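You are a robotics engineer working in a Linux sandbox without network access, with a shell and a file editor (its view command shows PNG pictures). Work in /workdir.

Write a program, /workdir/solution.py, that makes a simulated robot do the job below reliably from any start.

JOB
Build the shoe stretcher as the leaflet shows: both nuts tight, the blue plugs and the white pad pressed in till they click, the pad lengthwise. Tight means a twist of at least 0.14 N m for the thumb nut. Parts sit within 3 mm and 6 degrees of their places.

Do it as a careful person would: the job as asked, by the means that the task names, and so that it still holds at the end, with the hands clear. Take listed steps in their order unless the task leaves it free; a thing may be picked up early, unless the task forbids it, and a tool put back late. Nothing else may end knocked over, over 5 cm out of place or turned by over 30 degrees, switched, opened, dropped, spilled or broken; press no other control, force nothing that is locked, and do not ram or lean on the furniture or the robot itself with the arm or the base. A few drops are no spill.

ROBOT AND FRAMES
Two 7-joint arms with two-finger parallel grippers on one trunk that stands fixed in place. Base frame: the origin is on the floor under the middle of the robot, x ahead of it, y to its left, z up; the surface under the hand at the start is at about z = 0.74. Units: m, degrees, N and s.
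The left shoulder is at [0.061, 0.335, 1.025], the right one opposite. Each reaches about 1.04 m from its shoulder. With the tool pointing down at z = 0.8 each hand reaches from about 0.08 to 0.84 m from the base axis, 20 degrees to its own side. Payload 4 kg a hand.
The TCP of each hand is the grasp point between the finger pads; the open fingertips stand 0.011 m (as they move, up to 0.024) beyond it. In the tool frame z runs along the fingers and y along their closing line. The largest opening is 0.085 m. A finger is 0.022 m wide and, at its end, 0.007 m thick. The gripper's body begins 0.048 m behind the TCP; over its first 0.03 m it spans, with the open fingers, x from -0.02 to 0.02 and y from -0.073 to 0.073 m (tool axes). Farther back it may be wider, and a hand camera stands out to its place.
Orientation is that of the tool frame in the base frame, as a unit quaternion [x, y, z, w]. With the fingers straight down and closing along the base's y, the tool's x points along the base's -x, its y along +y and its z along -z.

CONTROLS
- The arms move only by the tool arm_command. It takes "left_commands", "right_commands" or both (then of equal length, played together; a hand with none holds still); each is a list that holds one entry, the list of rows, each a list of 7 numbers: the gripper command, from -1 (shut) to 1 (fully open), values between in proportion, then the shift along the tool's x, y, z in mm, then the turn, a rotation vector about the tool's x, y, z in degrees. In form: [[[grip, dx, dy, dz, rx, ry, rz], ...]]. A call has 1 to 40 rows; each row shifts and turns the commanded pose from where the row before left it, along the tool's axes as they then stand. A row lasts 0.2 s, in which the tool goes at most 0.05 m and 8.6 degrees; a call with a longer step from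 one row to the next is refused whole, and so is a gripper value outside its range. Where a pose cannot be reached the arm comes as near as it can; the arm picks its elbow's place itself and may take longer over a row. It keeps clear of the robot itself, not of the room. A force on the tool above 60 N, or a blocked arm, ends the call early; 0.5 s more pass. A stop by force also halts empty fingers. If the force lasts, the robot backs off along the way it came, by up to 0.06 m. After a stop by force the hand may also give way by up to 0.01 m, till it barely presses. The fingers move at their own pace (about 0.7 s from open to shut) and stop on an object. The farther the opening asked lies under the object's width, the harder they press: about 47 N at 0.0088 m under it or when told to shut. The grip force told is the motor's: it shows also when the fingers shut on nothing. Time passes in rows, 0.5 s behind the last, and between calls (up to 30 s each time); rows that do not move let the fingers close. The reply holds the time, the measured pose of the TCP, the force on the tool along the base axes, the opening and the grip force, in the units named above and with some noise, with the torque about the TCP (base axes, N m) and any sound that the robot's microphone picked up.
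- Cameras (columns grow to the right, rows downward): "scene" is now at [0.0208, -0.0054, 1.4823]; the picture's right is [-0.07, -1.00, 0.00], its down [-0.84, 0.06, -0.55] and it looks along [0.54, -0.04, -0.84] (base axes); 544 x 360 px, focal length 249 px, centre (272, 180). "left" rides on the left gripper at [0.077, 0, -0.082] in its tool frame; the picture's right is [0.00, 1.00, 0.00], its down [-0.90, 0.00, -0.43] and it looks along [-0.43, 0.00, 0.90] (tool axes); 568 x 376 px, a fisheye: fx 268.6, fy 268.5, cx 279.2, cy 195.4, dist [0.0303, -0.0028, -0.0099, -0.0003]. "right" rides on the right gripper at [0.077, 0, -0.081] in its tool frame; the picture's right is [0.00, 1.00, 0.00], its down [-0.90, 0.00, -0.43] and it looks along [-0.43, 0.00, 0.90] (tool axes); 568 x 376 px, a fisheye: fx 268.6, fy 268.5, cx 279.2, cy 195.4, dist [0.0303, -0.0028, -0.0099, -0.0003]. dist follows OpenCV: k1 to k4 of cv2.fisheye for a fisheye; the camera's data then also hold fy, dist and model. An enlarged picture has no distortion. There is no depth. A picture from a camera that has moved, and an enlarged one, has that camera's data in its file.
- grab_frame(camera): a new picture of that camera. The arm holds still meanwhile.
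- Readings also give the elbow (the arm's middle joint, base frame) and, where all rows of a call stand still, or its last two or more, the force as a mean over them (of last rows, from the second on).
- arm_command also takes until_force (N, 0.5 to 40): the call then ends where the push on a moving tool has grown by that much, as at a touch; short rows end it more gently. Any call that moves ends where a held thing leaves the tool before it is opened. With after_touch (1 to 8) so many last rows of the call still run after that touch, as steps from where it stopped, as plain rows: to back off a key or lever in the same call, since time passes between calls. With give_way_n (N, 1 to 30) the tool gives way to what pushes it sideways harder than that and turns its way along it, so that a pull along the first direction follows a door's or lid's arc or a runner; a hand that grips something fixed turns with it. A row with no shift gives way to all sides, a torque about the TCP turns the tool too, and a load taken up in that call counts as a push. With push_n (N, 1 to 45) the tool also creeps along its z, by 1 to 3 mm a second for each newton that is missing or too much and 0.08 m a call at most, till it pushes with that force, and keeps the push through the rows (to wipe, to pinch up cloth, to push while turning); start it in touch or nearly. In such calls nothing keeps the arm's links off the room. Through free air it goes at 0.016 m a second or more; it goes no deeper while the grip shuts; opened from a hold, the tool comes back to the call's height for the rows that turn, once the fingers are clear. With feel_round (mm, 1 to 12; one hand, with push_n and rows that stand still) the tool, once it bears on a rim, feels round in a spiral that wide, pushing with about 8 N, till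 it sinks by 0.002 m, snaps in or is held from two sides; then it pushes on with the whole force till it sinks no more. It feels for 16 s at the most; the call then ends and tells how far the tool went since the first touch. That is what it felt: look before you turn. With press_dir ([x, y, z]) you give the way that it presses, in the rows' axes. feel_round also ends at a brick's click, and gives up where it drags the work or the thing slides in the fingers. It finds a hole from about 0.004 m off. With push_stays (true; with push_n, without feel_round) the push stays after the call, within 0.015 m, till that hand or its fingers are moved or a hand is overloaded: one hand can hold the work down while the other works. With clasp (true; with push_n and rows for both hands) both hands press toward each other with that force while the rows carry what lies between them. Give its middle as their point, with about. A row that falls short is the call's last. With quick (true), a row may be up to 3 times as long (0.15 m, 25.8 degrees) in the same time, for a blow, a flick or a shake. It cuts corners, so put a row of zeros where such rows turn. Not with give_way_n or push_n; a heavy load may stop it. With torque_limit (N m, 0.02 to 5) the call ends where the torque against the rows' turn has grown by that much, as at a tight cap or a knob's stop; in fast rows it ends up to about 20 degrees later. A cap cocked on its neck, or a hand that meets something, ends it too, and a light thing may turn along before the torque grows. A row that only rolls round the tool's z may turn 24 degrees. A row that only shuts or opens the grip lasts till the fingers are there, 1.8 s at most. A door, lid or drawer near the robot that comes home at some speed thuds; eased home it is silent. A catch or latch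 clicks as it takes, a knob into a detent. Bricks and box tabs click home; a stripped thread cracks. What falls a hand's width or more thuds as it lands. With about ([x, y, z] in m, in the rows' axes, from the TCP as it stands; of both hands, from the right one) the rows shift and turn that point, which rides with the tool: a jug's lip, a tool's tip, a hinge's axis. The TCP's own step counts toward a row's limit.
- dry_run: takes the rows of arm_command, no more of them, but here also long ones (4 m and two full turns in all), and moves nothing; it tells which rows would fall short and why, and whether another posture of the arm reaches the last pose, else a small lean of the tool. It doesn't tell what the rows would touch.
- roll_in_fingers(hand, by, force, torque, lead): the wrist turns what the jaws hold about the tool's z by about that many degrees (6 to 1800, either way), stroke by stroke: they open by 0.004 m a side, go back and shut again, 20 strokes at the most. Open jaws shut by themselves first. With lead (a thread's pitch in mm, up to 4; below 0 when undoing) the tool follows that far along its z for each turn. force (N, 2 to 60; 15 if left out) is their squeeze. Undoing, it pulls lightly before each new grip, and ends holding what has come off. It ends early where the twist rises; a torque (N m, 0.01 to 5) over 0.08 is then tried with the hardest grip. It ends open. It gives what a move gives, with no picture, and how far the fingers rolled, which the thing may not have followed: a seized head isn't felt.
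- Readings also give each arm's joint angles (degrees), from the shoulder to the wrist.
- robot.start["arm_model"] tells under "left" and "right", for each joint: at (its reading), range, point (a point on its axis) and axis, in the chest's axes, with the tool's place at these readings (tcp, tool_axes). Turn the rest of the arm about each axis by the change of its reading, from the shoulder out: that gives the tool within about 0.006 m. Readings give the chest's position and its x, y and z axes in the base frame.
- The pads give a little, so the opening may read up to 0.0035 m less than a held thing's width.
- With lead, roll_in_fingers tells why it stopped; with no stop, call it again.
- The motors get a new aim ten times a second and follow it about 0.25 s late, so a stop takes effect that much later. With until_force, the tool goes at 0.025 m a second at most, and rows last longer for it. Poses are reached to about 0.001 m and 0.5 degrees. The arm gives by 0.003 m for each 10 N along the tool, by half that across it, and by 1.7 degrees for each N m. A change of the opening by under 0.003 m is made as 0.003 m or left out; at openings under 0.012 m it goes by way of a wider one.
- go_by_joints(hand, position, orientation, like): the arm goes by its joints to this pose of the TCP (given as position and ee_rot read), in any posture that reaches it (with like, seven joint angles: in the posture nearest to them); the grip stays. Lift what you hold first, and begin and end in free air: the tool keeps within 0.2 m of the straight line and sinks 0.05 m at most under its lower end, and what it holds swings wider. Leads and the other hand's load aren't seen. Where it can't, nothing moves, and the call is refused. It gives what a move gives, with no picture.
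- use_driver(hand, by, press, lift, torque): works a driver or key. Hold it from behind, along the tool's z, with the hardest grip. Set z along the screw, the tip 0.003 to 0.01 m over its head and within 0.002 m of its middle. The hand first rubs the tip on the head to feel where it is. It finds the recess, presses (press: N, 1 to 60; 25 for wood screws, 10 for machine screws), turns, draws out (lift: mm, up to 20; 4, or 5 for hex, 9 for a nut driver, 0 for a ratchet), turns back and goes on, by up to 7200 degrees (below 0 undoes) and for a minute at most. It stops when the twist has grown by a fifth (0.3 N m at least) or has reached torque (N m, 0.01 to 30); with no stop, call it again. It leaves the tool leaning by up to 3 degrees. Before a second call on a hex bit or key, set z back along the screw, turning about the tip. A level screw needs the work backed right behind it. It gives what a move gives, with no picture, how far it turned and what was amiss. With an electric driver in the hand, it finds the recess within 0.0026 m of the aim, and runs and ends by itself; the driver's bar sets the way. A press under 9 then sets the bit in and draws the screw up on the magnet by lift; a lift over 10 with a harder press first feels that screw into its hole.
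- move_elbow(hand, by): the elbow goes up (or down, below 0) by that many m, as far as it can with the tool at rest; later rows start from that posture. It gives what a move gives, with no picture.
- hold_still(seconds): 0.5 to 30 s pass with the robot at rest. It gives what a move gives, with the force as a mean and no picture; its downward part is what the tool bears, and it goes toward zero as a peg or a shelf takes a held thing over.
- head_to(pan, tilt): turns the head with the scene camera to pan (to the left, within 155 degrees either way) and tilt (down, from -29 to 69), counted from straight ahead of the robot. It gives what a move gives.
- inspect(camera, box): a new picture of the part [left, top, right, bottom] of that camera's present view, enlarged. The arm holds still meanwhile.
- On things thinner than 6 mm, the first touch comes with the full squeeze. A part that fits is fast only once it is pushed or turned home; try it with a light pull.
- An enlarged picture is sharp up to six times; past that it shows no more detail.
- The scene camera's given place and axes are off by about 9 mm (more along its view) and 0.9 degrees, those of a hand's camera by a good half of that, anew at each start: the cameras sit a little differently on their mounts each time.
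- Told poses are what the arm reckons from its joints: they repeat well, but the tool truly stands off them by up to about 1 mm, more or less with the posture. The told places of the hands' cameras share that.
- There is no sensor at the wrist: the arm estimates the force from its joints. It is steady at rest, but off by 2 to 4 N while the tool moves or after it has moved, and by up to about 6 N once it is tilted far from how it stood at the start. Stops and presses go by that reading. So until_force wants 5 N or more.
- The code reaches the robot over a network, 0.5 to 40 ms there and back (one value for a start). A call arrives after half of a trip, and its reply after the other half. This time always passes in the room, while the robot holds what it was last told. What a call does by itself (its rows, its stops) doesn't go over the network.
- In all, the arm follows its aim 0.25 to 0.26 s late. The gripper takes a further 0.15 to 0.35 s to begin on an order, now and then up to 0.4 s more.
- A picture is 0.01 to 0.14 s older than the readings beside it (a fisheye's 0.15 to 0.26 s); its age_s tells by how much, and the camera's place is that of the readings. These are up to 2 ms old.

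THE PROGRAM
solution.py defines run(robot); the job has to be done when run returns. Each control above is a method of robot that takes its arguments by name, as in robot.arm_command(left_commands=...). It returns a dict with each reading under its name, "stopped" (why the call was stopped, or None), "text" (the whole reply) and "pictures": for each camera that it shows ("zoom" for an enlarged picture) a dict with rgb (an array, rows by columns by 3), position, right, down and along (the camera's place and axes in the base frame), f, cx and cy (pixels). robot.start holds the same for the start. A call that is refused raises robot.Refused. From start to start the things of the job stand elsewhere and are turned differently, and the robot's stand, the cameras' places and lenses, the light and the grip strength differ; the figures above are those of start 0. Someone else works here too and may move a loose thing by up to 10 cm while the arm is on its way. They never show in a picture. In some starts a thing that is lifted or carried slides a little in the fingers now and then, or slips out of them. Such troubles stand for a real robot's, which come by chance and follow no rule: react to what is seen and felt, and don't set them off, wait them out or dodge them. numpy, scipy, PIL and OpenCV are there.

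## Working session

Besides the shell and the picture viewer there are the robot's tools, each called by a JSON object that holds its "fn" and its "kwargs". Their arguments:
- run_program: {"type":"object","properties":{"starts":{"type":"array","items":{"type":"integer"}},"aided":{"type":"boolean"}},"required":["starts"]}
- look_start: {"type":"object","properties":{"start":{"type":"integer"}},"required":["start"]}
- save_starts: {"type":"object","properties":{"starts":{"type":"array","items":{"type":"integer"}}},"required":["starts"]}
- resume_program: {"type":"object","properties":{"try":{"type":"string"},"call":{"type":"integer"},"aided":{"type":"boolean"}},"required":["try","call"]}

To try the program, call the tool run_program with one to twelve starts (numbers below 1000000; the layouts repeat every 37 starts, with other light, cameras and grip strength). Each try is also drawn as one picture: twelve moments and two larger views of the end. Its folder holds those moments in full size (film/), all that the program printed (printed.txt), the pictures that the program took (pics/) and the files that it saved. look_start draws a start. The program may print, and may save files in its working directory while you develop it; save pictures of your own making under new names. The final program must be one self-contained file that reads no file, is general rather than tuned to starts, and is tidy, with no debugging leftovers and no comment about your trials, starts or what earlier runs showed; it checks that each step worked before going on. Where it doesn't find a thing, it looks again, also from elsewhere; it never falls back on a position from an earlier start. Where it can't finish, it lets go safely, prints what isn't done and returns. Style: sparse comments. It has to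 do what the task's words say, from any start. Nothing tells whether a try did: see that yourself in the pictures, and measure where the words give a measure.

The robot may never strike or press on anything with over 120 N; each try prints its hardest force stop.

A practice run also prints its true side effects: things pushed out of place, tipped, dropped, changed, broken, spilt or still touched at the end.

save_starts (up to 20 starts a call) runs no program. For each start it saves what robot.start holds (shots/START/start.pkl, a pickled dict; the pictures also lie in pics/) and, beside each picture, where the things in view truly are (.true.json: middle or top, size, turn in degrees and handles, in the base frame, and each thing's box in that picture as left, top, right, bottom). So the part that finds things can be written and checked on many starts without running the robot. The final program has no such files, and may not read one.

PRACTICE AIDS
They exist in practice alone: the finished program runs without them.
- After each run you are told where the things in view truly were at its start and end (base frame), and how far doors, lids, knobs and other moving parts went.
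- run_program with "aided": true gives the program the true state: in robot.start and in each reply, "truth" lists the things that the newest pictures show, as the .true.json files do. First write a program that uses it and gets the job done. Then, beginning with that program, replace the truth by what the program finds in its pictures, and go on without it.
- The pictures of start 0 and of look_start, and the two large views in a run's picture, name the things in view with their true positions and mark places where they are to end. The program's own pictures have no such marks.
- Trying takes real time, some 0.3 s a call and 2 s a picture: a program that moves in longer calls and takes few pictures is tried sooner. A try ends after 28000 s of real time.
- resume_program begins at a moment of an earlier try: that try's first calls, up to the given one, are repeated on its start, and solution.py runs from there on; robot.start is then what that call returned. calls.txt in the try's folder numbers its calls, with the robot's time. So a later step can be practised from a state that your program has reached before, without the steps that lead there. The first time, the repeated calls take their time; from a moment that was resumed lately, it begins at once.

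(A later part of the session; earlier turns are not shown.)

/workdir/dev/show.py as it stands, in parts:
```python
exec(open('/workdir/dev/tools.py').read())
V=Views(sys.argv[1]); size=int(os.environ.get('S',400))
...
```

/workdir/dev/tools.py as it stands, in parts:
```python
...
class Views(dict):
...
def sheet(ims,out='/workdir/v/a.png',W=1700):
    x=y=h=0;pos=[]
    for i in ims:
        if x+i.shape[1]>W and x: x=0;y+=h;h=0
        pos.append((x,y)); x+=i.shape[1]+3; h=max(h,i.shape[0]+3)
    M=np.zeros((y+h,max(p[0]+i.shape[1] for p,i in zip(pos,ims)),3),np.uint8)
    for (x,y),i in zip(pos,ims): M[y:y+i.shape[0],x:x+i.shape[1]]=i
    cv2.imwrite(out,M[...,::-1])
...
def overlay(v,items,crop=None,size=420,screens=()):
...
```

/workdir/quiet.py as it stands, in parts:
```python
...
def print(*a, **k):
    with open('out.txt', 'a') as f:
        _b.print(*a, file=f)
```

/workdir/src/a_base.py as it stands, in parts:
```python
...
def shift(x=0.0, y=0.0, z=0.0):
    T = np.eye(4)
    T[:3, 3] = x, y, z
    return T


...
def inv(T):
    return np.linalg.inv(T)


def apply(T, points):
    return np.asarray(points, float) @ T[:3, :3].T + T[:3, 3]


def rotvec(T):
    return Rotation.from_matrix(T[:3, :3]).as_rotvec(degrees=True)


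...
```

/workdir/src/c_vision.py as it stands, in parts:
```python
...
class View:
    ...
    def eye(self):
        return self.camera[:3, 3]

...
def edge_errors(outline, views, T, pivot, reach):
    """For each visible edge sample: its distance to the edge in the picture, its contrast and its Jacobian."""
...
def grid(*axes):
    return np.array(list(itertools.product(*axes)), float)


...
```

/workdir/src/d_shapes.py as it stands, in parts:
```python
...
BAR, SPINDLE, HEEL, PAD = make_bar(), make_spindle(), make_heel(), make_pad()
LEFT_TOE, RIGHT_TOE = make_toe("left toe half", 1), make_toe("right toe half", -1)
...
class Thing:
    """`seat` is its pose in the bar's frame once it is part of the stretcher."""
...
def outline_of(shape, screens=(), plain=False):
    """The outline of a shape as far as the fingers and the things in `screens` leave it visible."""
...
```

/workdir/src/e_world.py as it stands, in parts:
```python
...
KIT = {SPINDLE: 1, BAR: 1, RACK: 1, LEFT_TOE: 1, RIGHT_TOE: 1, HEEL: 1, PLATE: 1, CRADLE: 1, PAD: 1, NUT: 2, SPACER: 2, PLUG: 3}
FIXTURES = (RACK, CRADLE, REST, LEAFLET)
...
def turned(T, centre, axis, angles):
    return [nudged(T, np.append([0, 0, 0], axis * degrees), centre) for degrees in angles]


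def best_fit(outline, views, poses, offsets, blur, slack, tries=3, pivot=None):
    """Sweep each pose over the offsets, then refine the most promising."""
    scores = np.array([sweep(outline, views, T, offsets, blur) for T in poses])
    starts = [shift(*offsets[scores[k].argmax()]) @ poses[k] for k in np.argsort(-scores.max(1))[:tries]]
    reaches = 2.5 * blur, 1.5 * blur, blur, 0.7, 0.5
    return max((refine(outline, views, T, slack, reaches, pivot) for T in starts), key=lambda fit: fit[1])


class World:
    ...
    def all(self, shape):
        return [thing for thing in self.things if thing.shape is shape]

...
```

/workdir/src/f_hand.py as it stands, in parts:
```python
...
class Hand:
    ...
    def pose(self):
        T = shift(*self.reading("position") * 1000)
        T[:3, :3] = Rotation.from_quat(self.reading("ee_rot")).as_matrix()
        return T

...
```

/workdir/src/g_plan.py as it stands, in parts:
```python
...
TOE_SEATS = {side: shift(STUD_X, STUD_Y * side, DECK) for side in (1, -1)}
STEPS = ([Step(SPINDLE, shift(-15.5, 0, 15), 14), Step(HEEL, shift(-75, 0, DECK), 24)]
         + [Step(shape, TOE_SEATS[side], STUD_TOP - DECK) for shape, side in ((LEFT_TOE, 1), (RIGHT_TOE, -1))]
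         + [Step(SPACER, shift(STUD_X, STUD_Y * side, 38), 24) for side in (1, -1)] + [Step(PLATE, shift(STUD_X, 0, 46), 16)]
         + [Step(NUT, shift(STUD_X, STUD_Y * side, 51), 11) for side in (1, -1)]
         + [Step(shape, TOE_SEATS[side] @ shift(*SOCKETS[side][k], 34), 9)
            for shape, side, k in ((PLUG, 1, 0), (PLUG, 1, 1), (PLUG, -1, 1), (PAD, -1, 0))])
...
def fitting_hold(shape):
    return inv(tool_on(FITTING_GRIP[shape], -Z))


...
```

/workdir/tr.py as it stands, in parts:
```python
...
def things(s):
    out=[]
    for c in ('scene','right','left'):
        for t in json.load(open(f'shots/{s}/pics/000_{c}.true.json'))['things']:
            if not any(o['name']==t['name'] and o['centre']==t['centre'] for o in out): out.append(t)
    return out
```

View /workdir/v/a.png

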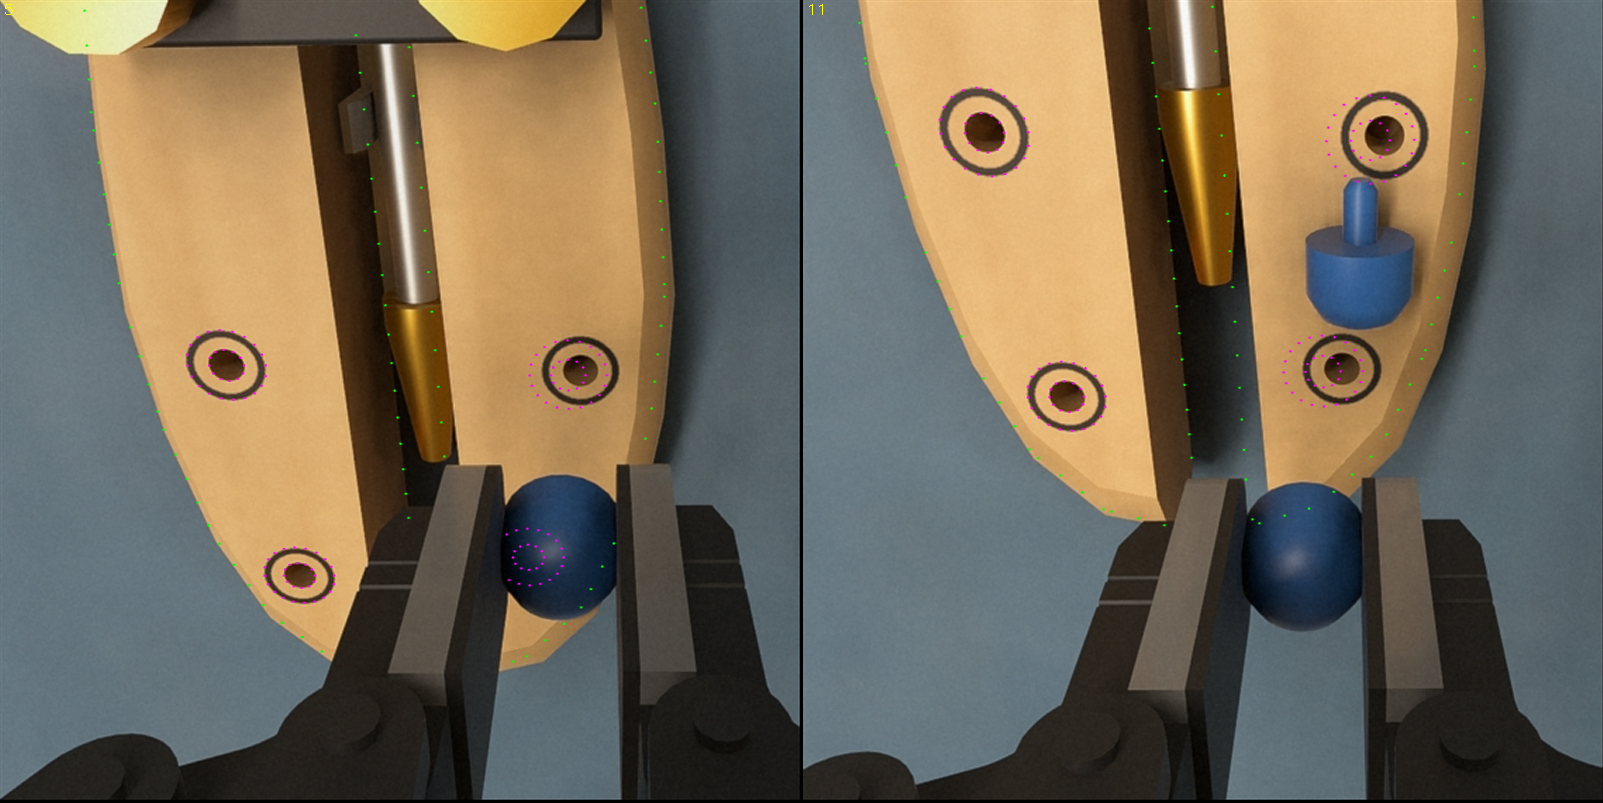

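```bash
cd /workdir && cat > /tmp/t.py <<'E'
exec(open('/workdir/dev/tools.py').read())
def delta(A,B,p=None):
    p=A[:3,3] if p is None else p
    D=B@inv(A); return np.concatenate([apply(D,p)-p,rotvec(D)]).round(2)
V=Views('runs/030_start0'); SH={s.name:s for s in (*KIT,*FIXTURES)}
st=pickle.load(open(f'runs/030_start0/ck_12.pkl','rb')); w=World()
for nm,p,s in st['things']:
    t=Thing(SH[nm],p); t.seat=s; w.things.append(t)
bar=w.all(BAR)[0]; v=V[24]
A=bar.pose@TOE_SEATS[-1]; p=(bar.pose@STEPS[12].seat)[:3,3]
B,s=best_fit(outline_of(RIGHT_TOE),[v],turned(A,p,Z,(-3,0,3)),grid(range(-6, 7), range(-6, 7), [0]),1,(3,3,.1,.02,.02,2),2,p); print(s)
items=[]
for k in (11,12):
    S=B@inv(TOE_SEATS[-1])@STEPS[k].seat; sh=STEPS[k].shape
    C,s=best_fit(outline_of(sh,plain=True),[v],[S],grid([0],[0],range(-3,10)),.7,(.1,.1,3,.5,.5,5)); print(sh.name,delta(S,C),s); items.append((sh,C))
ims=[overlay(v,items,size=540)]
v=V[22]; v.camera=v.m['mount']; v.tool=np.eye(4); H=fitting_hold(PAD)
for dz in range(-2,10):
    C,s=best_fit(outline_of(PAD,plain=True),[v],[shift(0,0,dz)@H],grid(range(-14,8),[0],[0]),.7,(3,.5,.01,.1,.1,3))
    e,c,_,_=edge_errors(outline_of(PAD,plain=True),[v],C,C[:3,3],1); print(dz,delta(H,C),round(s,2),np.median(abs(e)).round(3),np.mean(np.minimum(abs(e),.5)).round(3))
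v=V[21]
for dz in range(18,32,2):
    C,s=best_fit(outline_of(PAD,plain=True),[v],[v.tool@shift(0,0,dz)@H],grid(range(-8,8),range(-3,3),[0])@v.tool[:3,:3].T,.7,(3,.01,3,.1,3,.1))
    print(dz,delta(H,inv(v.tool)@C),round(s,2))
    if dz in (22,28): ims.append(overlay(v,[(PAD,C)],size=540))
sheet(ims)
E
python3 /tmp/t.py; tail -22 runs/030_start0/calls.txt | cut -c1-200 | head -8; python3 - <<'E'
import json,glob
for f in glob.glob('/workdir/shots/0/pics/*scene*.true.json'):
    for t in json.load(open(f)) if isinstance(json.load(open(f)),list) else json.load(open(f))['things']:
        if 'pad' in t['name'] or 'plug' in t['name']: print(t)
E
```

```text
0.4533333333333333
pressure plug [-0.05  0.05  3.79 -0.05 -0.03  2.36] 0.7555555555555555
instep pad [ 0.01  0.01  6.1  -0.05 -0.04 -2.85] 0.9047619047619048
-2 [-2.97 -0.58 -2.   -0.    0.   -1.09] 0.55 0.317 0.285
-1 [-3.57 -0.29 -1.   -0.    0.   -1.57] 0.75 0.367 0.29
0 [-4.25 -0.18  0.   -0.    0.   -1.4 ] 0.89 0.167 0.216
1 [-4.89  0.03  1.   -0.    0.   -0.3 ] 1.0 0.1 0.107
2 [-5.72 -0.04  2.    0.   -0.   -0.29] 1.0 0.033 0.055
3 [-6.51 -0.35  3.   -0.   -0.    0.05] 1.0 0.167 0.199
4 [-7.06  0.29  4.    0.    0.    0.6 ] 0.84 0.267 0.273
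5 [-7.73 -0.8   5.   -0.    0.   -0.76] 0.6 0.6 0.309
6 [-8.4  -0.72  6.   -0.    0.   -0.59] 0.61 0.6 0.314
7 [-9.08  0.25  7.    0.    0.   -0.08] 0.46 0.567 0.328
8 [-11.63   0.31   8.     0.     0.    -0.67] 0.56 0.267 0.267
9 [-10.43   0.1    9.     0.     0.    -0.38] 0.44 0.317 0.286
18 [ 3.   -1.41 18.    0.   -0.    0.07] 0.67
20 [ 1.73 -1.18 20.    0.01  0.    1.14] 0.79
22 [ 0.13 -0.98 22.01 -0.   -0.   -0.05] 0.89
24 [-1.32 -1.16 24.    0.    0.    0.6 ] 0.78
26 [-2.74 -1.77 26.01  0.01  0.    2.05] 0.59
28 [-2.88 -2.23 28.   -0.02 -0.01 -4.17] 0.51
30 [-4.03 -2.72 30.   -0.03 -0.01 -4.73] 0.46
385 1233.2 s inspect
386 1233.3 s inspect
387 1235.0 s arm_command
388 1235.9 s arm_command
389 1236.8 s arm_command
390 1237.7 s arm_command
391 1244.2 s arm_command
392 1245.3 s arm_command
{'name': 'pressure plug', 'centre': [0.777, -0.454, 0.748], 'size': [0.016, 0.016, 0.022], 'yaw': -48.0, 'tilt': 90, 'foot_top_z': [0.738, 0.757]}
{'name': 'pressure plug', 'centre': [0.572, -0.223, 0.748], 'size': [0.016, 0.016, 0.022], 'yaw': -42.0, 'tilt': 90, 'foot_top_z': [0.738, 0.757]}
{'name': 'pressure plug', 'centre': [0.565, -0.364, 0.748], 'size': [0.016, 0.016, 0.022], 'yaw': -120.0, 'tilt': 90, 'foot_top_z': [0.738, 0.757]}
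{'name': 'instep pad', 'centre': [0.761, -0.145, 0.752], 'size': [0.034, 0.019, 0.024], 'yaw': -87.0, 'tilt': 180, 'foot_top_z': [0.74, 0.763], 'box': [288, 119, 297, 125]}
```

View /workdir/v/a.png

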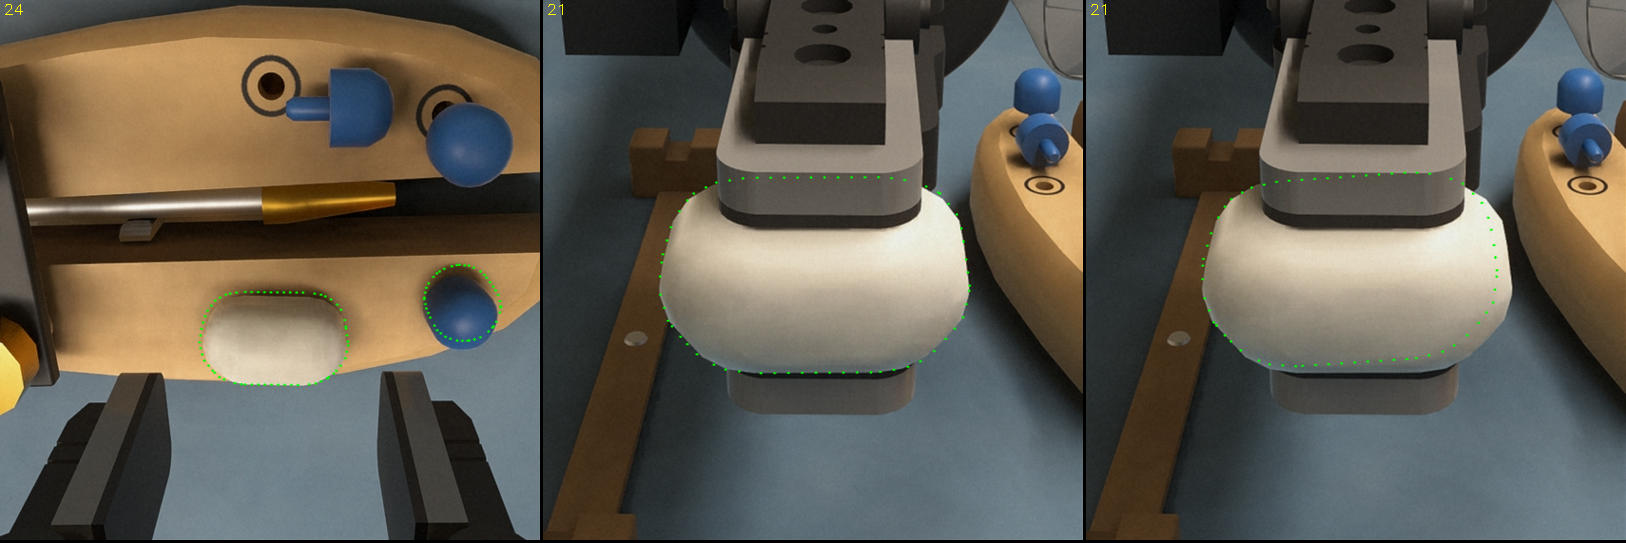

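```bash
cd /workdir && cat > /tmp/t.py <<'E'
exec(open('/workdir/dev/tools.py').read())
def delta(A,B,p=None):
    p=A[:3,3] if p is None else p
    D=B@inv(A); return np.concatenate([apply(D,p)-p,rotvec(D)]).round(2)
V=Views('runs/030_start0'); SH={s.name:s for s in (*KIT,*FIXTURES)}
st=pickle.load(open(f'runs/030_start0/ck_12.pkl','rb')); w=World()
for nm,p,s in st['things']:
    t=Thing(SH[nm],p); t.seat=s; w.things.append(t)
bar=w.all(BAR)[0]; ims=[]
for n in (23,24):
  v=V[n]
  A=bar.pose@TOE_SEATS[-1]; p=(bar.pose@STEPS[12].seat)[:3,3]
  o=lambda view,T:[g for g in outline_of(RIGHT_TOE)(view,T) if g[0]=='warm' or n==23]
  B,s=best_fit(o,[v],turned(A,p,Z,(-3,-1.5,0,1.5,3)),grid(range(-6, 7), range(-6, 7), [0]),1,(3,3,.1,.02,.02,2),5,p); print(delta(A,B,p),s)
  items=[(RIGHT_TOE,B)]
  for k in (11,12)[:n-22]:
    S=B@inv(TOE_SEATS[-1])@STEPS[k].seat; sh=STEPS[k].shape
    C,s=best_fit(outline_of(sh,plain=True),[v],[S],grid([0],[0],range(-3,10)),.7,(.1,.1,3,.5,.5,5)); print(sh.name,delta(S,C),s); items.append((sh,C))
  ims+=[overlay(v,items,size=700)]
sheet(ims)
E
python3 /tmp/t.py
```

```text
[-2.01 -0.28 -0.   -0.   -0.    1.97] 0.6466666666666666
pressure plug [ 0.25 -0.28  1.31  0.48  0.4  -3.16] 0.9782608695652174
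[-0.58 -2.2   0.   -0.    0.    2.64] 0.660377358490566
pressure plug [-0.27  0.31  0.22 -0.72 -0.68  2.48] 0.9777777777777777
instep pad [ 0.    0.03  0.72 -0.03 -0.01 -2.82] 0.6190476190476191
```

View /workdir/v/a.png

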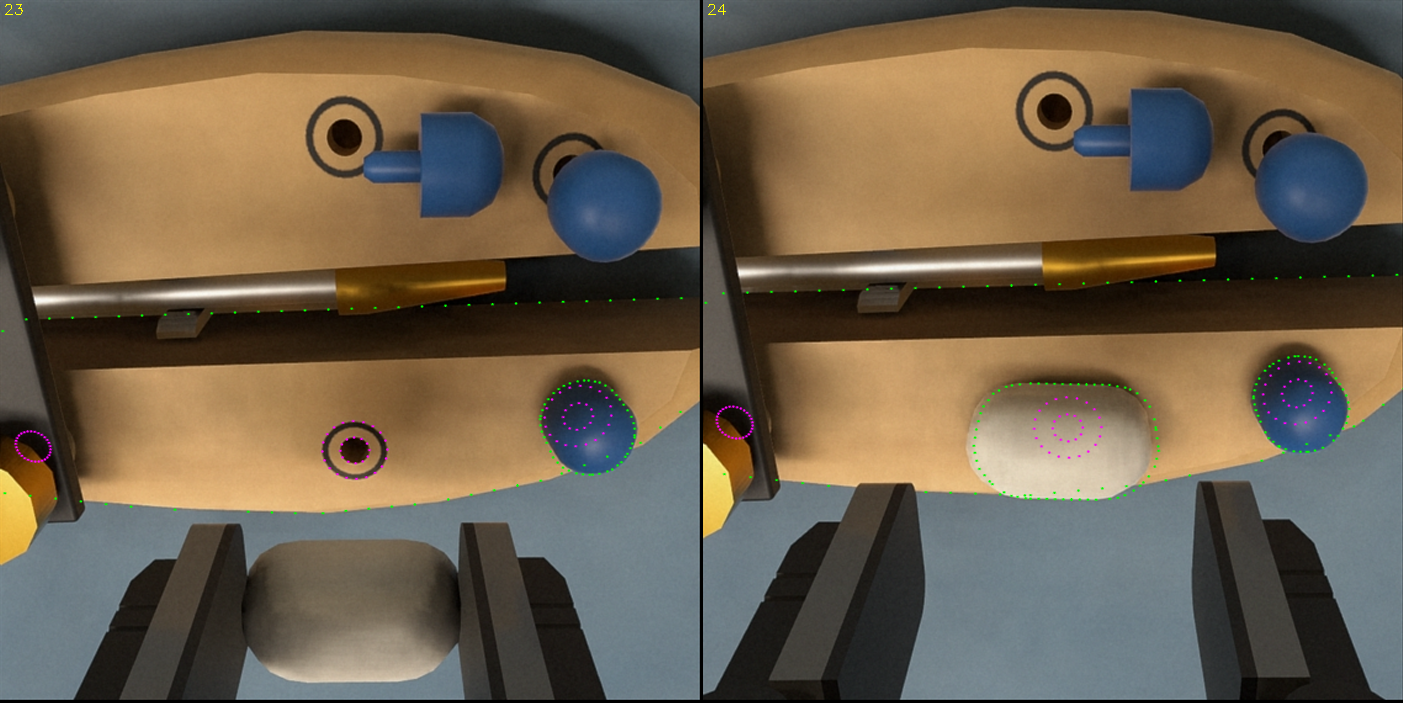

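```bash
cd /workdir && for d in runs/011_start*; do echo $d $(stat -c %y $d/solution.py | cut -c12-19) $(ls -tr $d/pics/* | head -1 | xargs stat -c %y | cut -c12-19) $(stat -c %y $d/calls.txt | cut -c12-19) $(tail -1 $d/calls.txt); done; grep -h checkpoint runs/012_start0/out.txt runs/013_start0/out.txt runs/024_start0/out.txt| head -20; cat src/b_kin.py; cat dev/mock.py | head -120; cat dev/ed.py
```

```text
runs/011_start1 09:09:30 00:00:00 00:00:00 46 80.7 s grab_frame
runs/011_start11 09:09:30 00:00:00 00:00:00 46 80.3 s grab_frame
runs/011_start13 09:09:46 00:00:00 00:00:00 46 80.4 s grab_frame
runs/011_start14 09:09:43 00:00:00 00:00:00 35 57.3 s grab_frame
runs/011_start16 09:10:02 00:00:00 00:00:00 46 79.8 s grab_frame
runs/011_start2 09:09:30 00:00:00 00:00:00 46 79.0 s grab_frame
runs/011_start4 09:09:46 00:00:00 00:00:00 46 82.6 s grab_frame
runs/011_start5 09:09:29 00:00:00 00:00:00 46 80.6 s grab_frame
runs/011_start6 09:10:03 00:00:00 00:00:00 46 81.3 s grab_frame
runs/011_start7 09:09:45 00:00:00 00:00:00 46 75.0 s grab_frame
== checkpoint survey call 30 44s
== checkpoint 0 call 43 66s
== checkpoint 1 call 57 85s
== checkpoint 2 call 81 123s
== checkpoint 3 call 95 145s
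== checkpoint 3 call 101 72s
== checkpoint 4 call 120 142s
== checkpoint 5 call 140 205s
== checkpoint 6 call 160 272s
== checkpoint 7 call 190 352s
== checkpoint nut call 205 408s
# ---------------------------------------------------------------- arms

UPPER_ARM, FOREARM, WRIST = 420.8, 314.3, 309.5
LIMITS = np.array([175.0, 126.0, 175.0, 145.0, 175.0, 117.0, 175.0])
SIDE = {"left": 1, "right": -1}
JOINT_SIGNS = {"left": np.array([-1, 1, 1, 1, 1, 1, 1]), "right": np.array([1, 1, -1, 1, -1, 1, -1])}
SWIVELS = np.arange(-100.0, 101.0, 5.0)


def shoulder(hand):
    return np.array([60.0, 330.0 * SIDE[hand], 1024.8])


def zyz(R, sign):
    return np.degrees(np.stack([np.arctan2(sign * R[:, 1, 2], sign * R[:, 0, 2]),
                                sign * np.arccos(np.clip(R[:, 2, 2], -1, 1)),
                                np.arctan2(sign * R[:, 2, 1], -sign * R[:, 2, 0])], 1))


def postures(hand, T):
    """Joint angles that give tool pose T, for each elbow swivel, with a cost (inf where unusable)."""
    S = shoulder(hand)
    span = T[:3, 3] - WRIST * T[:3, 2] - S
    d = np.linalg.norm(span)
    n = len(SWIVELS)
    if not 265 < d < 724:
        return np.zeros((n, 7)), np.full(n, np.inf)
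    u = span / d
    up = unit(Z - u * u[2])
    out = np.outer(np.cos(np.radians(SWIVELS)), up) + np.outer(np.sin(np.radians(SWIVELS)), np.cross(up, u) * SIDE[hand])
    along = (d * d + UPPER_ARM ** 2 - FOREARM ** 2) / (2 * d)
    elbow = u * along + out * np.sqrt(UPPER_ARM ** 2 - along ** 2)
    upper, fore = elbow / UPPER_ARM, (span - elbow) / FOREARM
    hinge = unit(np.cross(upper, fore))
    bend = np.degrees(np.arccos((upper * fore).sum(1)))
    R3 = np.stack([np.cross(hinge, upper), hinge, upper], 2)
    R4 = np.stack([np.cross(hinge, fore), hinge, fore], 2)
    wrist = zyz(R4.transpose(0, 2, 1) @ (T[:3, :3] * [-1, -1, 1]), 1)
    q = np.column_stack([zyz(R3, 1), bend, wrist]) * JOINT_SIGNS[hand]
    room = LIMITS - np.abs(q)
    elbow += S
    cost = ((SWIVELS - 10) / 50) ** 2 + (np.clip(1 - room / 30, 0, None) ** 2).sum(1) * 3 + (max(d - 680, 0) / 35) ** 2
    # An upper arm that leans back past the vertical may come out with the shoulder flipped.
    forward = angle(u, Z) - np.degrees(np.arccos(along / UPPER_ARM))
    cost += (np.clip(1 - q[:, 5] / 25, 0, None) ** 2 + max(1 - forward / 25, 0) ** 2 * 2) * 4
    bad = (forward < 4) | (room.min(1) < 6) | (elbow[:, 2] < TABLE + 230) | (elbow[:, 1] * SIDE[hand] > 700)
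    bad |= (elbow[:, 1] * SIDE[hand] < 170) & (elbow[:, 0] < 220)
    return q, np.where(bad, np.inf, cost)


def strain(hand, T):
    return postures(hand, T)[1].min()


def best_posture(hand, T):
    q, cost = postures(hand, T)
    return q[cost.argmin()]


"""Offline stand-in for the robot: kinematics, flat-shaded pictures, sticky grasps.  usage: mock.py SEED..."""
import sys,os,time,traceback,pickle
sys.path.insert(0,'/workdir'); os.chdir('/workdir'); from tr import things as true_things
SRC=open(os.environ.get('SOL','/workdir/solution.py')).read()
exec(compile(SRC,'/workdir/solution.py','exec'))
COL={BAR:(190,185,180),SPINDLE:(200,50,40),RACK:(170,120,70),REST:(170,120,70),CRADLE:(170,120,70),LEFT_TOE:(215,165,105),RIGHT_TOE:(215,165,105),HEEL:(215,165,105),
     PLATE:(50,48,45),PAD:(235,225,205),NUT:(160,120,20),SPACER:(175,170,165),PLUG:(30,70,150),LEAFLET:(225,215,190)}
def layout(seed):
    rng=np.random.default_rng(seed); th=[]
    def put(shape,x,y,yaw,z=0):
        T=turn(Z,yaw)@shape.rests[0]; c=apply(T,shape.centre); return Thing(shape,shift(x-c[0],y-c[1],TABLE+z)@T)
    def free(t,m): return not th or cKDTree(np.concatenate([o.cloud[:,:2] for o in th])).query(t.cloud[::5,:2])[0].min()>m
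    def scatter(shape,xr,yr,yaw,m=14):
        for _ in range(500):
            t=put(shape,rng.uniform(*xr),rng.uniform(*yr),rng.uniform(*yaw))
            if free(t,m) and t.corners[:,0].min()>near+25 and min(np.linalg.norm((t.centre-shoulder(h))[:2]) for h in HANDS)<870: th.append(t); return
        raise RuntimeError(shape.name)
    near=rng.choice([220,220,270,320])
    th.append(put(LEAFLET,rng.uniform(880,1020)+near-220,rng.uniform(-150,200),rng.uniform(-15,15)))
    s=put(SPINDLE,396+near,rng.choice([-50,0,50,100,150]),-90); th+=[s,Thing(REST,s.pose@shift(0,0,-20))]
    y0=s.centre[1]; th.append(put(RACK,near+405,y0-470,0)); th.append(put(CRADLE,near+465,y0+240,90))
    scatter(BAR,(335,620) if rng.random()<.85 else (700,800),(-170,130),(0,360))
    for t in (LEFT_TOE,RIGHT_TOE): scatter(t,(490,820),(-370,-120),(-130,-50))
    scatter(HEEL,(440,890),(-140,560),(0,360)); scatter(PLATE,(560,870),(140,460),(-35,35))
    for t in (NUT,NUT,SPACER,SPACER): scatter(t,(340,920),(-60,650),(0,360))
    for t in (PAD,PLUG,PLUG,PLUG): scatter(t,(300,900),(-620,0),(0,360),8)
    return th,near
class Mock:
    class Refused(Exception): pass
    def __init__(s,seed):
        s.things,s.near=layout(seed); s.rng=np.random.default_rng(seed+1); s.n=0; s.rows=0; s.pics=0; s.notes=[]
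        s.T={'left':pointing_down([446,113,1076],180),'right':pointing_down([553,-364,990],180)}; s.w={h:OPEN for h in HANDS}; s.held={h:None for h in HANDS}
        s.mount=shift(77,0,-82)@CAMERA_AXES; s.q={'left':np.r_[[0]*6,144.],'right':np.r_[[0]*6,-153.]}
        s.start=s.reply(); s.start['pictures']={h:dict(s.cam(h),rgb=np.zeros((376,568,3),np.uint8),f=268.6,cx=279.2,cy=195.4) for h in HANDS}
        s.drop=float(os.environ.get('DROP',0))
    def cam(s,h):
        C=s.T[h]@s.mount; return dict(position=C[:3,3]/1000,right=C[:3,0],down=C[:3,1],along=C[:3,2])
    def reply(s,stopped=None,text=''):
        r=dict(stopped=stopped,text=text,clock=s.rows*.2)
        for h in HANDS:
            r.update({h+'_position':s.T[h][:3,3]/1000,h+'_ee_rot':Rotation.from_matrix(s.T[h][:3,:3]).as_quat(),h+'_width':s.w[h]/1000,h+'_joint angles':s.q[h],h+'_force':[0,0,0],h+'_torque':[0,0,0],h+'_grip_force':30.0*bool(s.held[h])})
        return r
    def note(s,m):
        if m not in s.notes: s.notes.append(m)
    def let_go(s,h):
        t,_=s.held[h]; s.held[h]=None
        if any(v and v[0] is t for v in s.held.values()): return
        bar=[o for o in s.things if o.shape is BAR][0]
        for st in STEPS:
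            G=bar.pose@st.seat
            if st.shape is t.shape and np.linalg.norm((G-t.pose)[:2,3])<2 and t.pose[2,2]>.99: t.pose[:3,3]=G[:3,3]; t.seat=st.seat; return
        rest=min(t.shape.rests[-1 if t.shape is SPINDLE else 0:],key=lambda r:angle(r[2,:3],t.pose[2,:3]))
        t.pose=nudged(t.pose,np.append([0,0,0],rotvec(swing(t.pose[:3,:3]@rest[2,:3],Z))),t.centre); t.pose[2,3]=TABLE+rest[2,3]
        tree=cKDTree(np.concatenate([o.cloud[:,:2] for o in s.things if o is not t])); P=t.pose
        for k in range(300):
            if tree.query(t.cloud[::3,:2])[0].min()>3: break
            t.pose=shift(*s.rng.normal(0,3+k/2,2))@P
    def grip(s,h,w):
        if s.held[h]:
            if w>s.w[h]: s.let_go(h); s.w[h]=w
            return
        if w<s.w[h]:
            for t in s.things:
                if np.linalg.norm(t.centre-s.T[h][:3,3])>t.shape.radius+60: continue
                p=apply(inv(s.T[h]),t.cloud); tip=fingertip(w+9); p=p[(abs(p[:,0])<11)&(p[:,2]<tip)&(p[:,2]>tip-37)&(abs(p[:,1])<s.w[h]/2+1)]
                if len(p) and np.ptp(p[:,1])>w:
                    s.w[h]=np.ptp(p[:,1]); s.held[h]=(t,shift(0,-(p[:,1].max()+p[:,1].min())/2)@inv(s.T[h])@t.pose)
                    H=s.held[h][1]; a=H[1,:3].copy()
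                    if len(t.shape.spins)>2 and abs(a[2])<.5: a[2]=0
                    else: a=np.where(abs(a)==abs(a).max(),a,0)
                    s.held[h]=(t,nudged(H,np.append([0,0,0],rotvec(swing(H[:3,:3]@a,Y))),np.array([0,0,tip-6]))); return
        s.w[h]=min(w,OPEN) if w<84.9 else OPEN
    def arm_command(s,left_commands=None,right_commands=None,**o):
        s.n+=1; h='left' if left_commands else 'right'; rows=(left_commands or right_commands)[0]
        assert 0<len(rows)<=40
        for r in rows:
            s.rows+=1
            assert np.linalg.norm(r[1:4])<=50 and np.linalg.norm(r[4:])<=(8.6 if np.linalg.norm(r[1:6])>1e-6 else 24),r
            s.grip(h,42.5*(r[0]+1)); T=s.T[h]@shift(*r[1:4])@turn(r[4:])
            if strain(h,T)==np.inf and s.n>4: s.note(f'unreachable {h} call {s.n}')
            else: s.q[h]=best_posture(h,T)
            s.T[h]=T
            if s.held[h]: s.held[h][0].pose=T@s.held[h][1]
            for t in s.things:
                if not any(v and v[0] is t for v in s.held.values()) and np.linalg.norm(t.centre-T[:3,3])<t.shape.radius+250 and t.shape not in (PLUG,PAD) and box_gaps(T,s.w[h],t.cloud).min()<=0: s.note(f'hit {t.shape.name} call {s.n}')
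            if s.held[h] and np.linalg.norm(r[1:4])>5 and s.rng.random()<s.drop:
                s.note(f'dropped {s.held[h][0].shape.name}'); s.let_go(h); s.w[h]=42.5*(r[0]+1); return s.reply('the held thing left the tool')
        return s.reply(text='click' if o.get('push_n',0)>20 or o.get('until_force',0)>20 else '')
    def roll_in_fingers(s,hand,**o):
        s.n+=1
        if s.held[hand]: s.T[hand]=shift(0,0,-9)@s.T[hand]; s.let_go(hand)
        s.w[hand]=30; return s.reply(text=os.environ.get('ROLL','the twist rose, and held the torque asked'))
    def hold_still(s,**o): return s.reply()
    def go_by_joints(s,hand,position,orientation,like=None):
        s.T[hand]=shift(*np.array(position)*1000); s.T[hand][:3,:3]=Rotation.from_quat(orientation).as_matrix(); s.q[hand]=best_posture(hand,s.T[hand]); return s.reply()
    def inspect(s,camera,box):
        s.pics+=1
        a=np.tan((np.array(box).reshape(2,2)-[279.2,195.4])/268.6); f=568/(a[1]-a[0]).max(); c=284-f*a.mean(0)
        pic=dict(s.cam(camera),f=f,cx=c[0],cy=c[1],rgb=np.zeros((568,568,3),np.uint8)); v=View(pic,s.T[camera]@s.mount,s.T[camera],0); im=pic['rgb']; im[:]=(200,180,150)
        def fill(P,col):
            if ((P-v.eye)@v.camera[:3,2]).max()>5: cv2.fillConvexPoly(im,cv2.convexHull((np.clip(v.project(P),-3e4,3e4)*16).round().astype(np.int32)),col,cv2.LINE_8,4)
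        g=v.on_plane(np.stack(np.meshgrid(np.arange(568),np.arange(568)),-1),TABLE); im[(g[...,0]>s.near)&(abs(g[...,1])<700)]=(100,120,138)
        items=[]
        for t in s.things:
            for k,so in enumerate(t.shape.solids):
                col=COL[t.shape] if t.shape is not SPINDLE else (COL[SPINDLE],COL[NUT],COL[BAR],COL[NUT])[k]
                items.append((t.corners[:,2].min()+1e-3*k,apply(t.pose,so.corners),col))
            for tone,e,facing in t.shape.marks:
                if tone=='dark' and (v.eye-t.centre)@(t.pose[:3,:3]@facing)>0: items.append((t.corners[:,2].min()+.1,apply(t.pose,e[:,0]),(90,60,35) if len(e)==20 else (35,22,12)))
        for _,P,col in sorted(items,key=lambda i:i[0]): fill(P,col)
        for b in gripper_boxes(s.w[camera])[:10]: fill(apply(s.T[camera],grid(*b.T)),(30,28,26))
        pic['rgb']=np.clip(cv2.GaussianBlur(im,(0,0),.8)+s.rng.normal(0,1.5,(568,568,1)),0,255).astype(np.uint8)
        if os.environ.get('PICS'): cv2.imwrite(f'{s.pics:03d}.png',pic['rgb'][...,::-1])
        return dict(pictures=dict(zoom=pic))
Hand.find_mount=lambda self:True
if __name__=='__main__':
    for seed in map(int,sys.argv[1:]):
        d=f'/tmp/mock/{seed}'; os.system(f'rm -rf {d}; mkdir -p {d}'); os.chdir(d); m=Mock(seed); t=time.time()
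        try: run(m)
        except Exception: print(''.join(traceback.format_exc().splitlines(True)[-7:]))
def sub(f,*pairs):
    p=f'/workdir/src/{f}' if '/' not in f else f'/workdir/{f}'; s=open(p).read()
    for a,b in zip(pairs[::2],pairs[1::2]):
        assert s.count(a)==1,(s.count(a),a)
        s=s.replace(a,b)
    open(p,'w').write(s)
def span(f,a,b,new):
    p=f'/workdir/src/{f}' if '/' not in f else f'/workdir/{f}'; s=open(p).read(); assert s.count(a)==1,(s.count(a),a)
    i=s.index(a); j=s.index(b,i+len(a)) if b else len(s)
    open(p,'w').write(s[:i]+new+s[j:])grep: runs/012_start0/out.txt: No such file or directory
```

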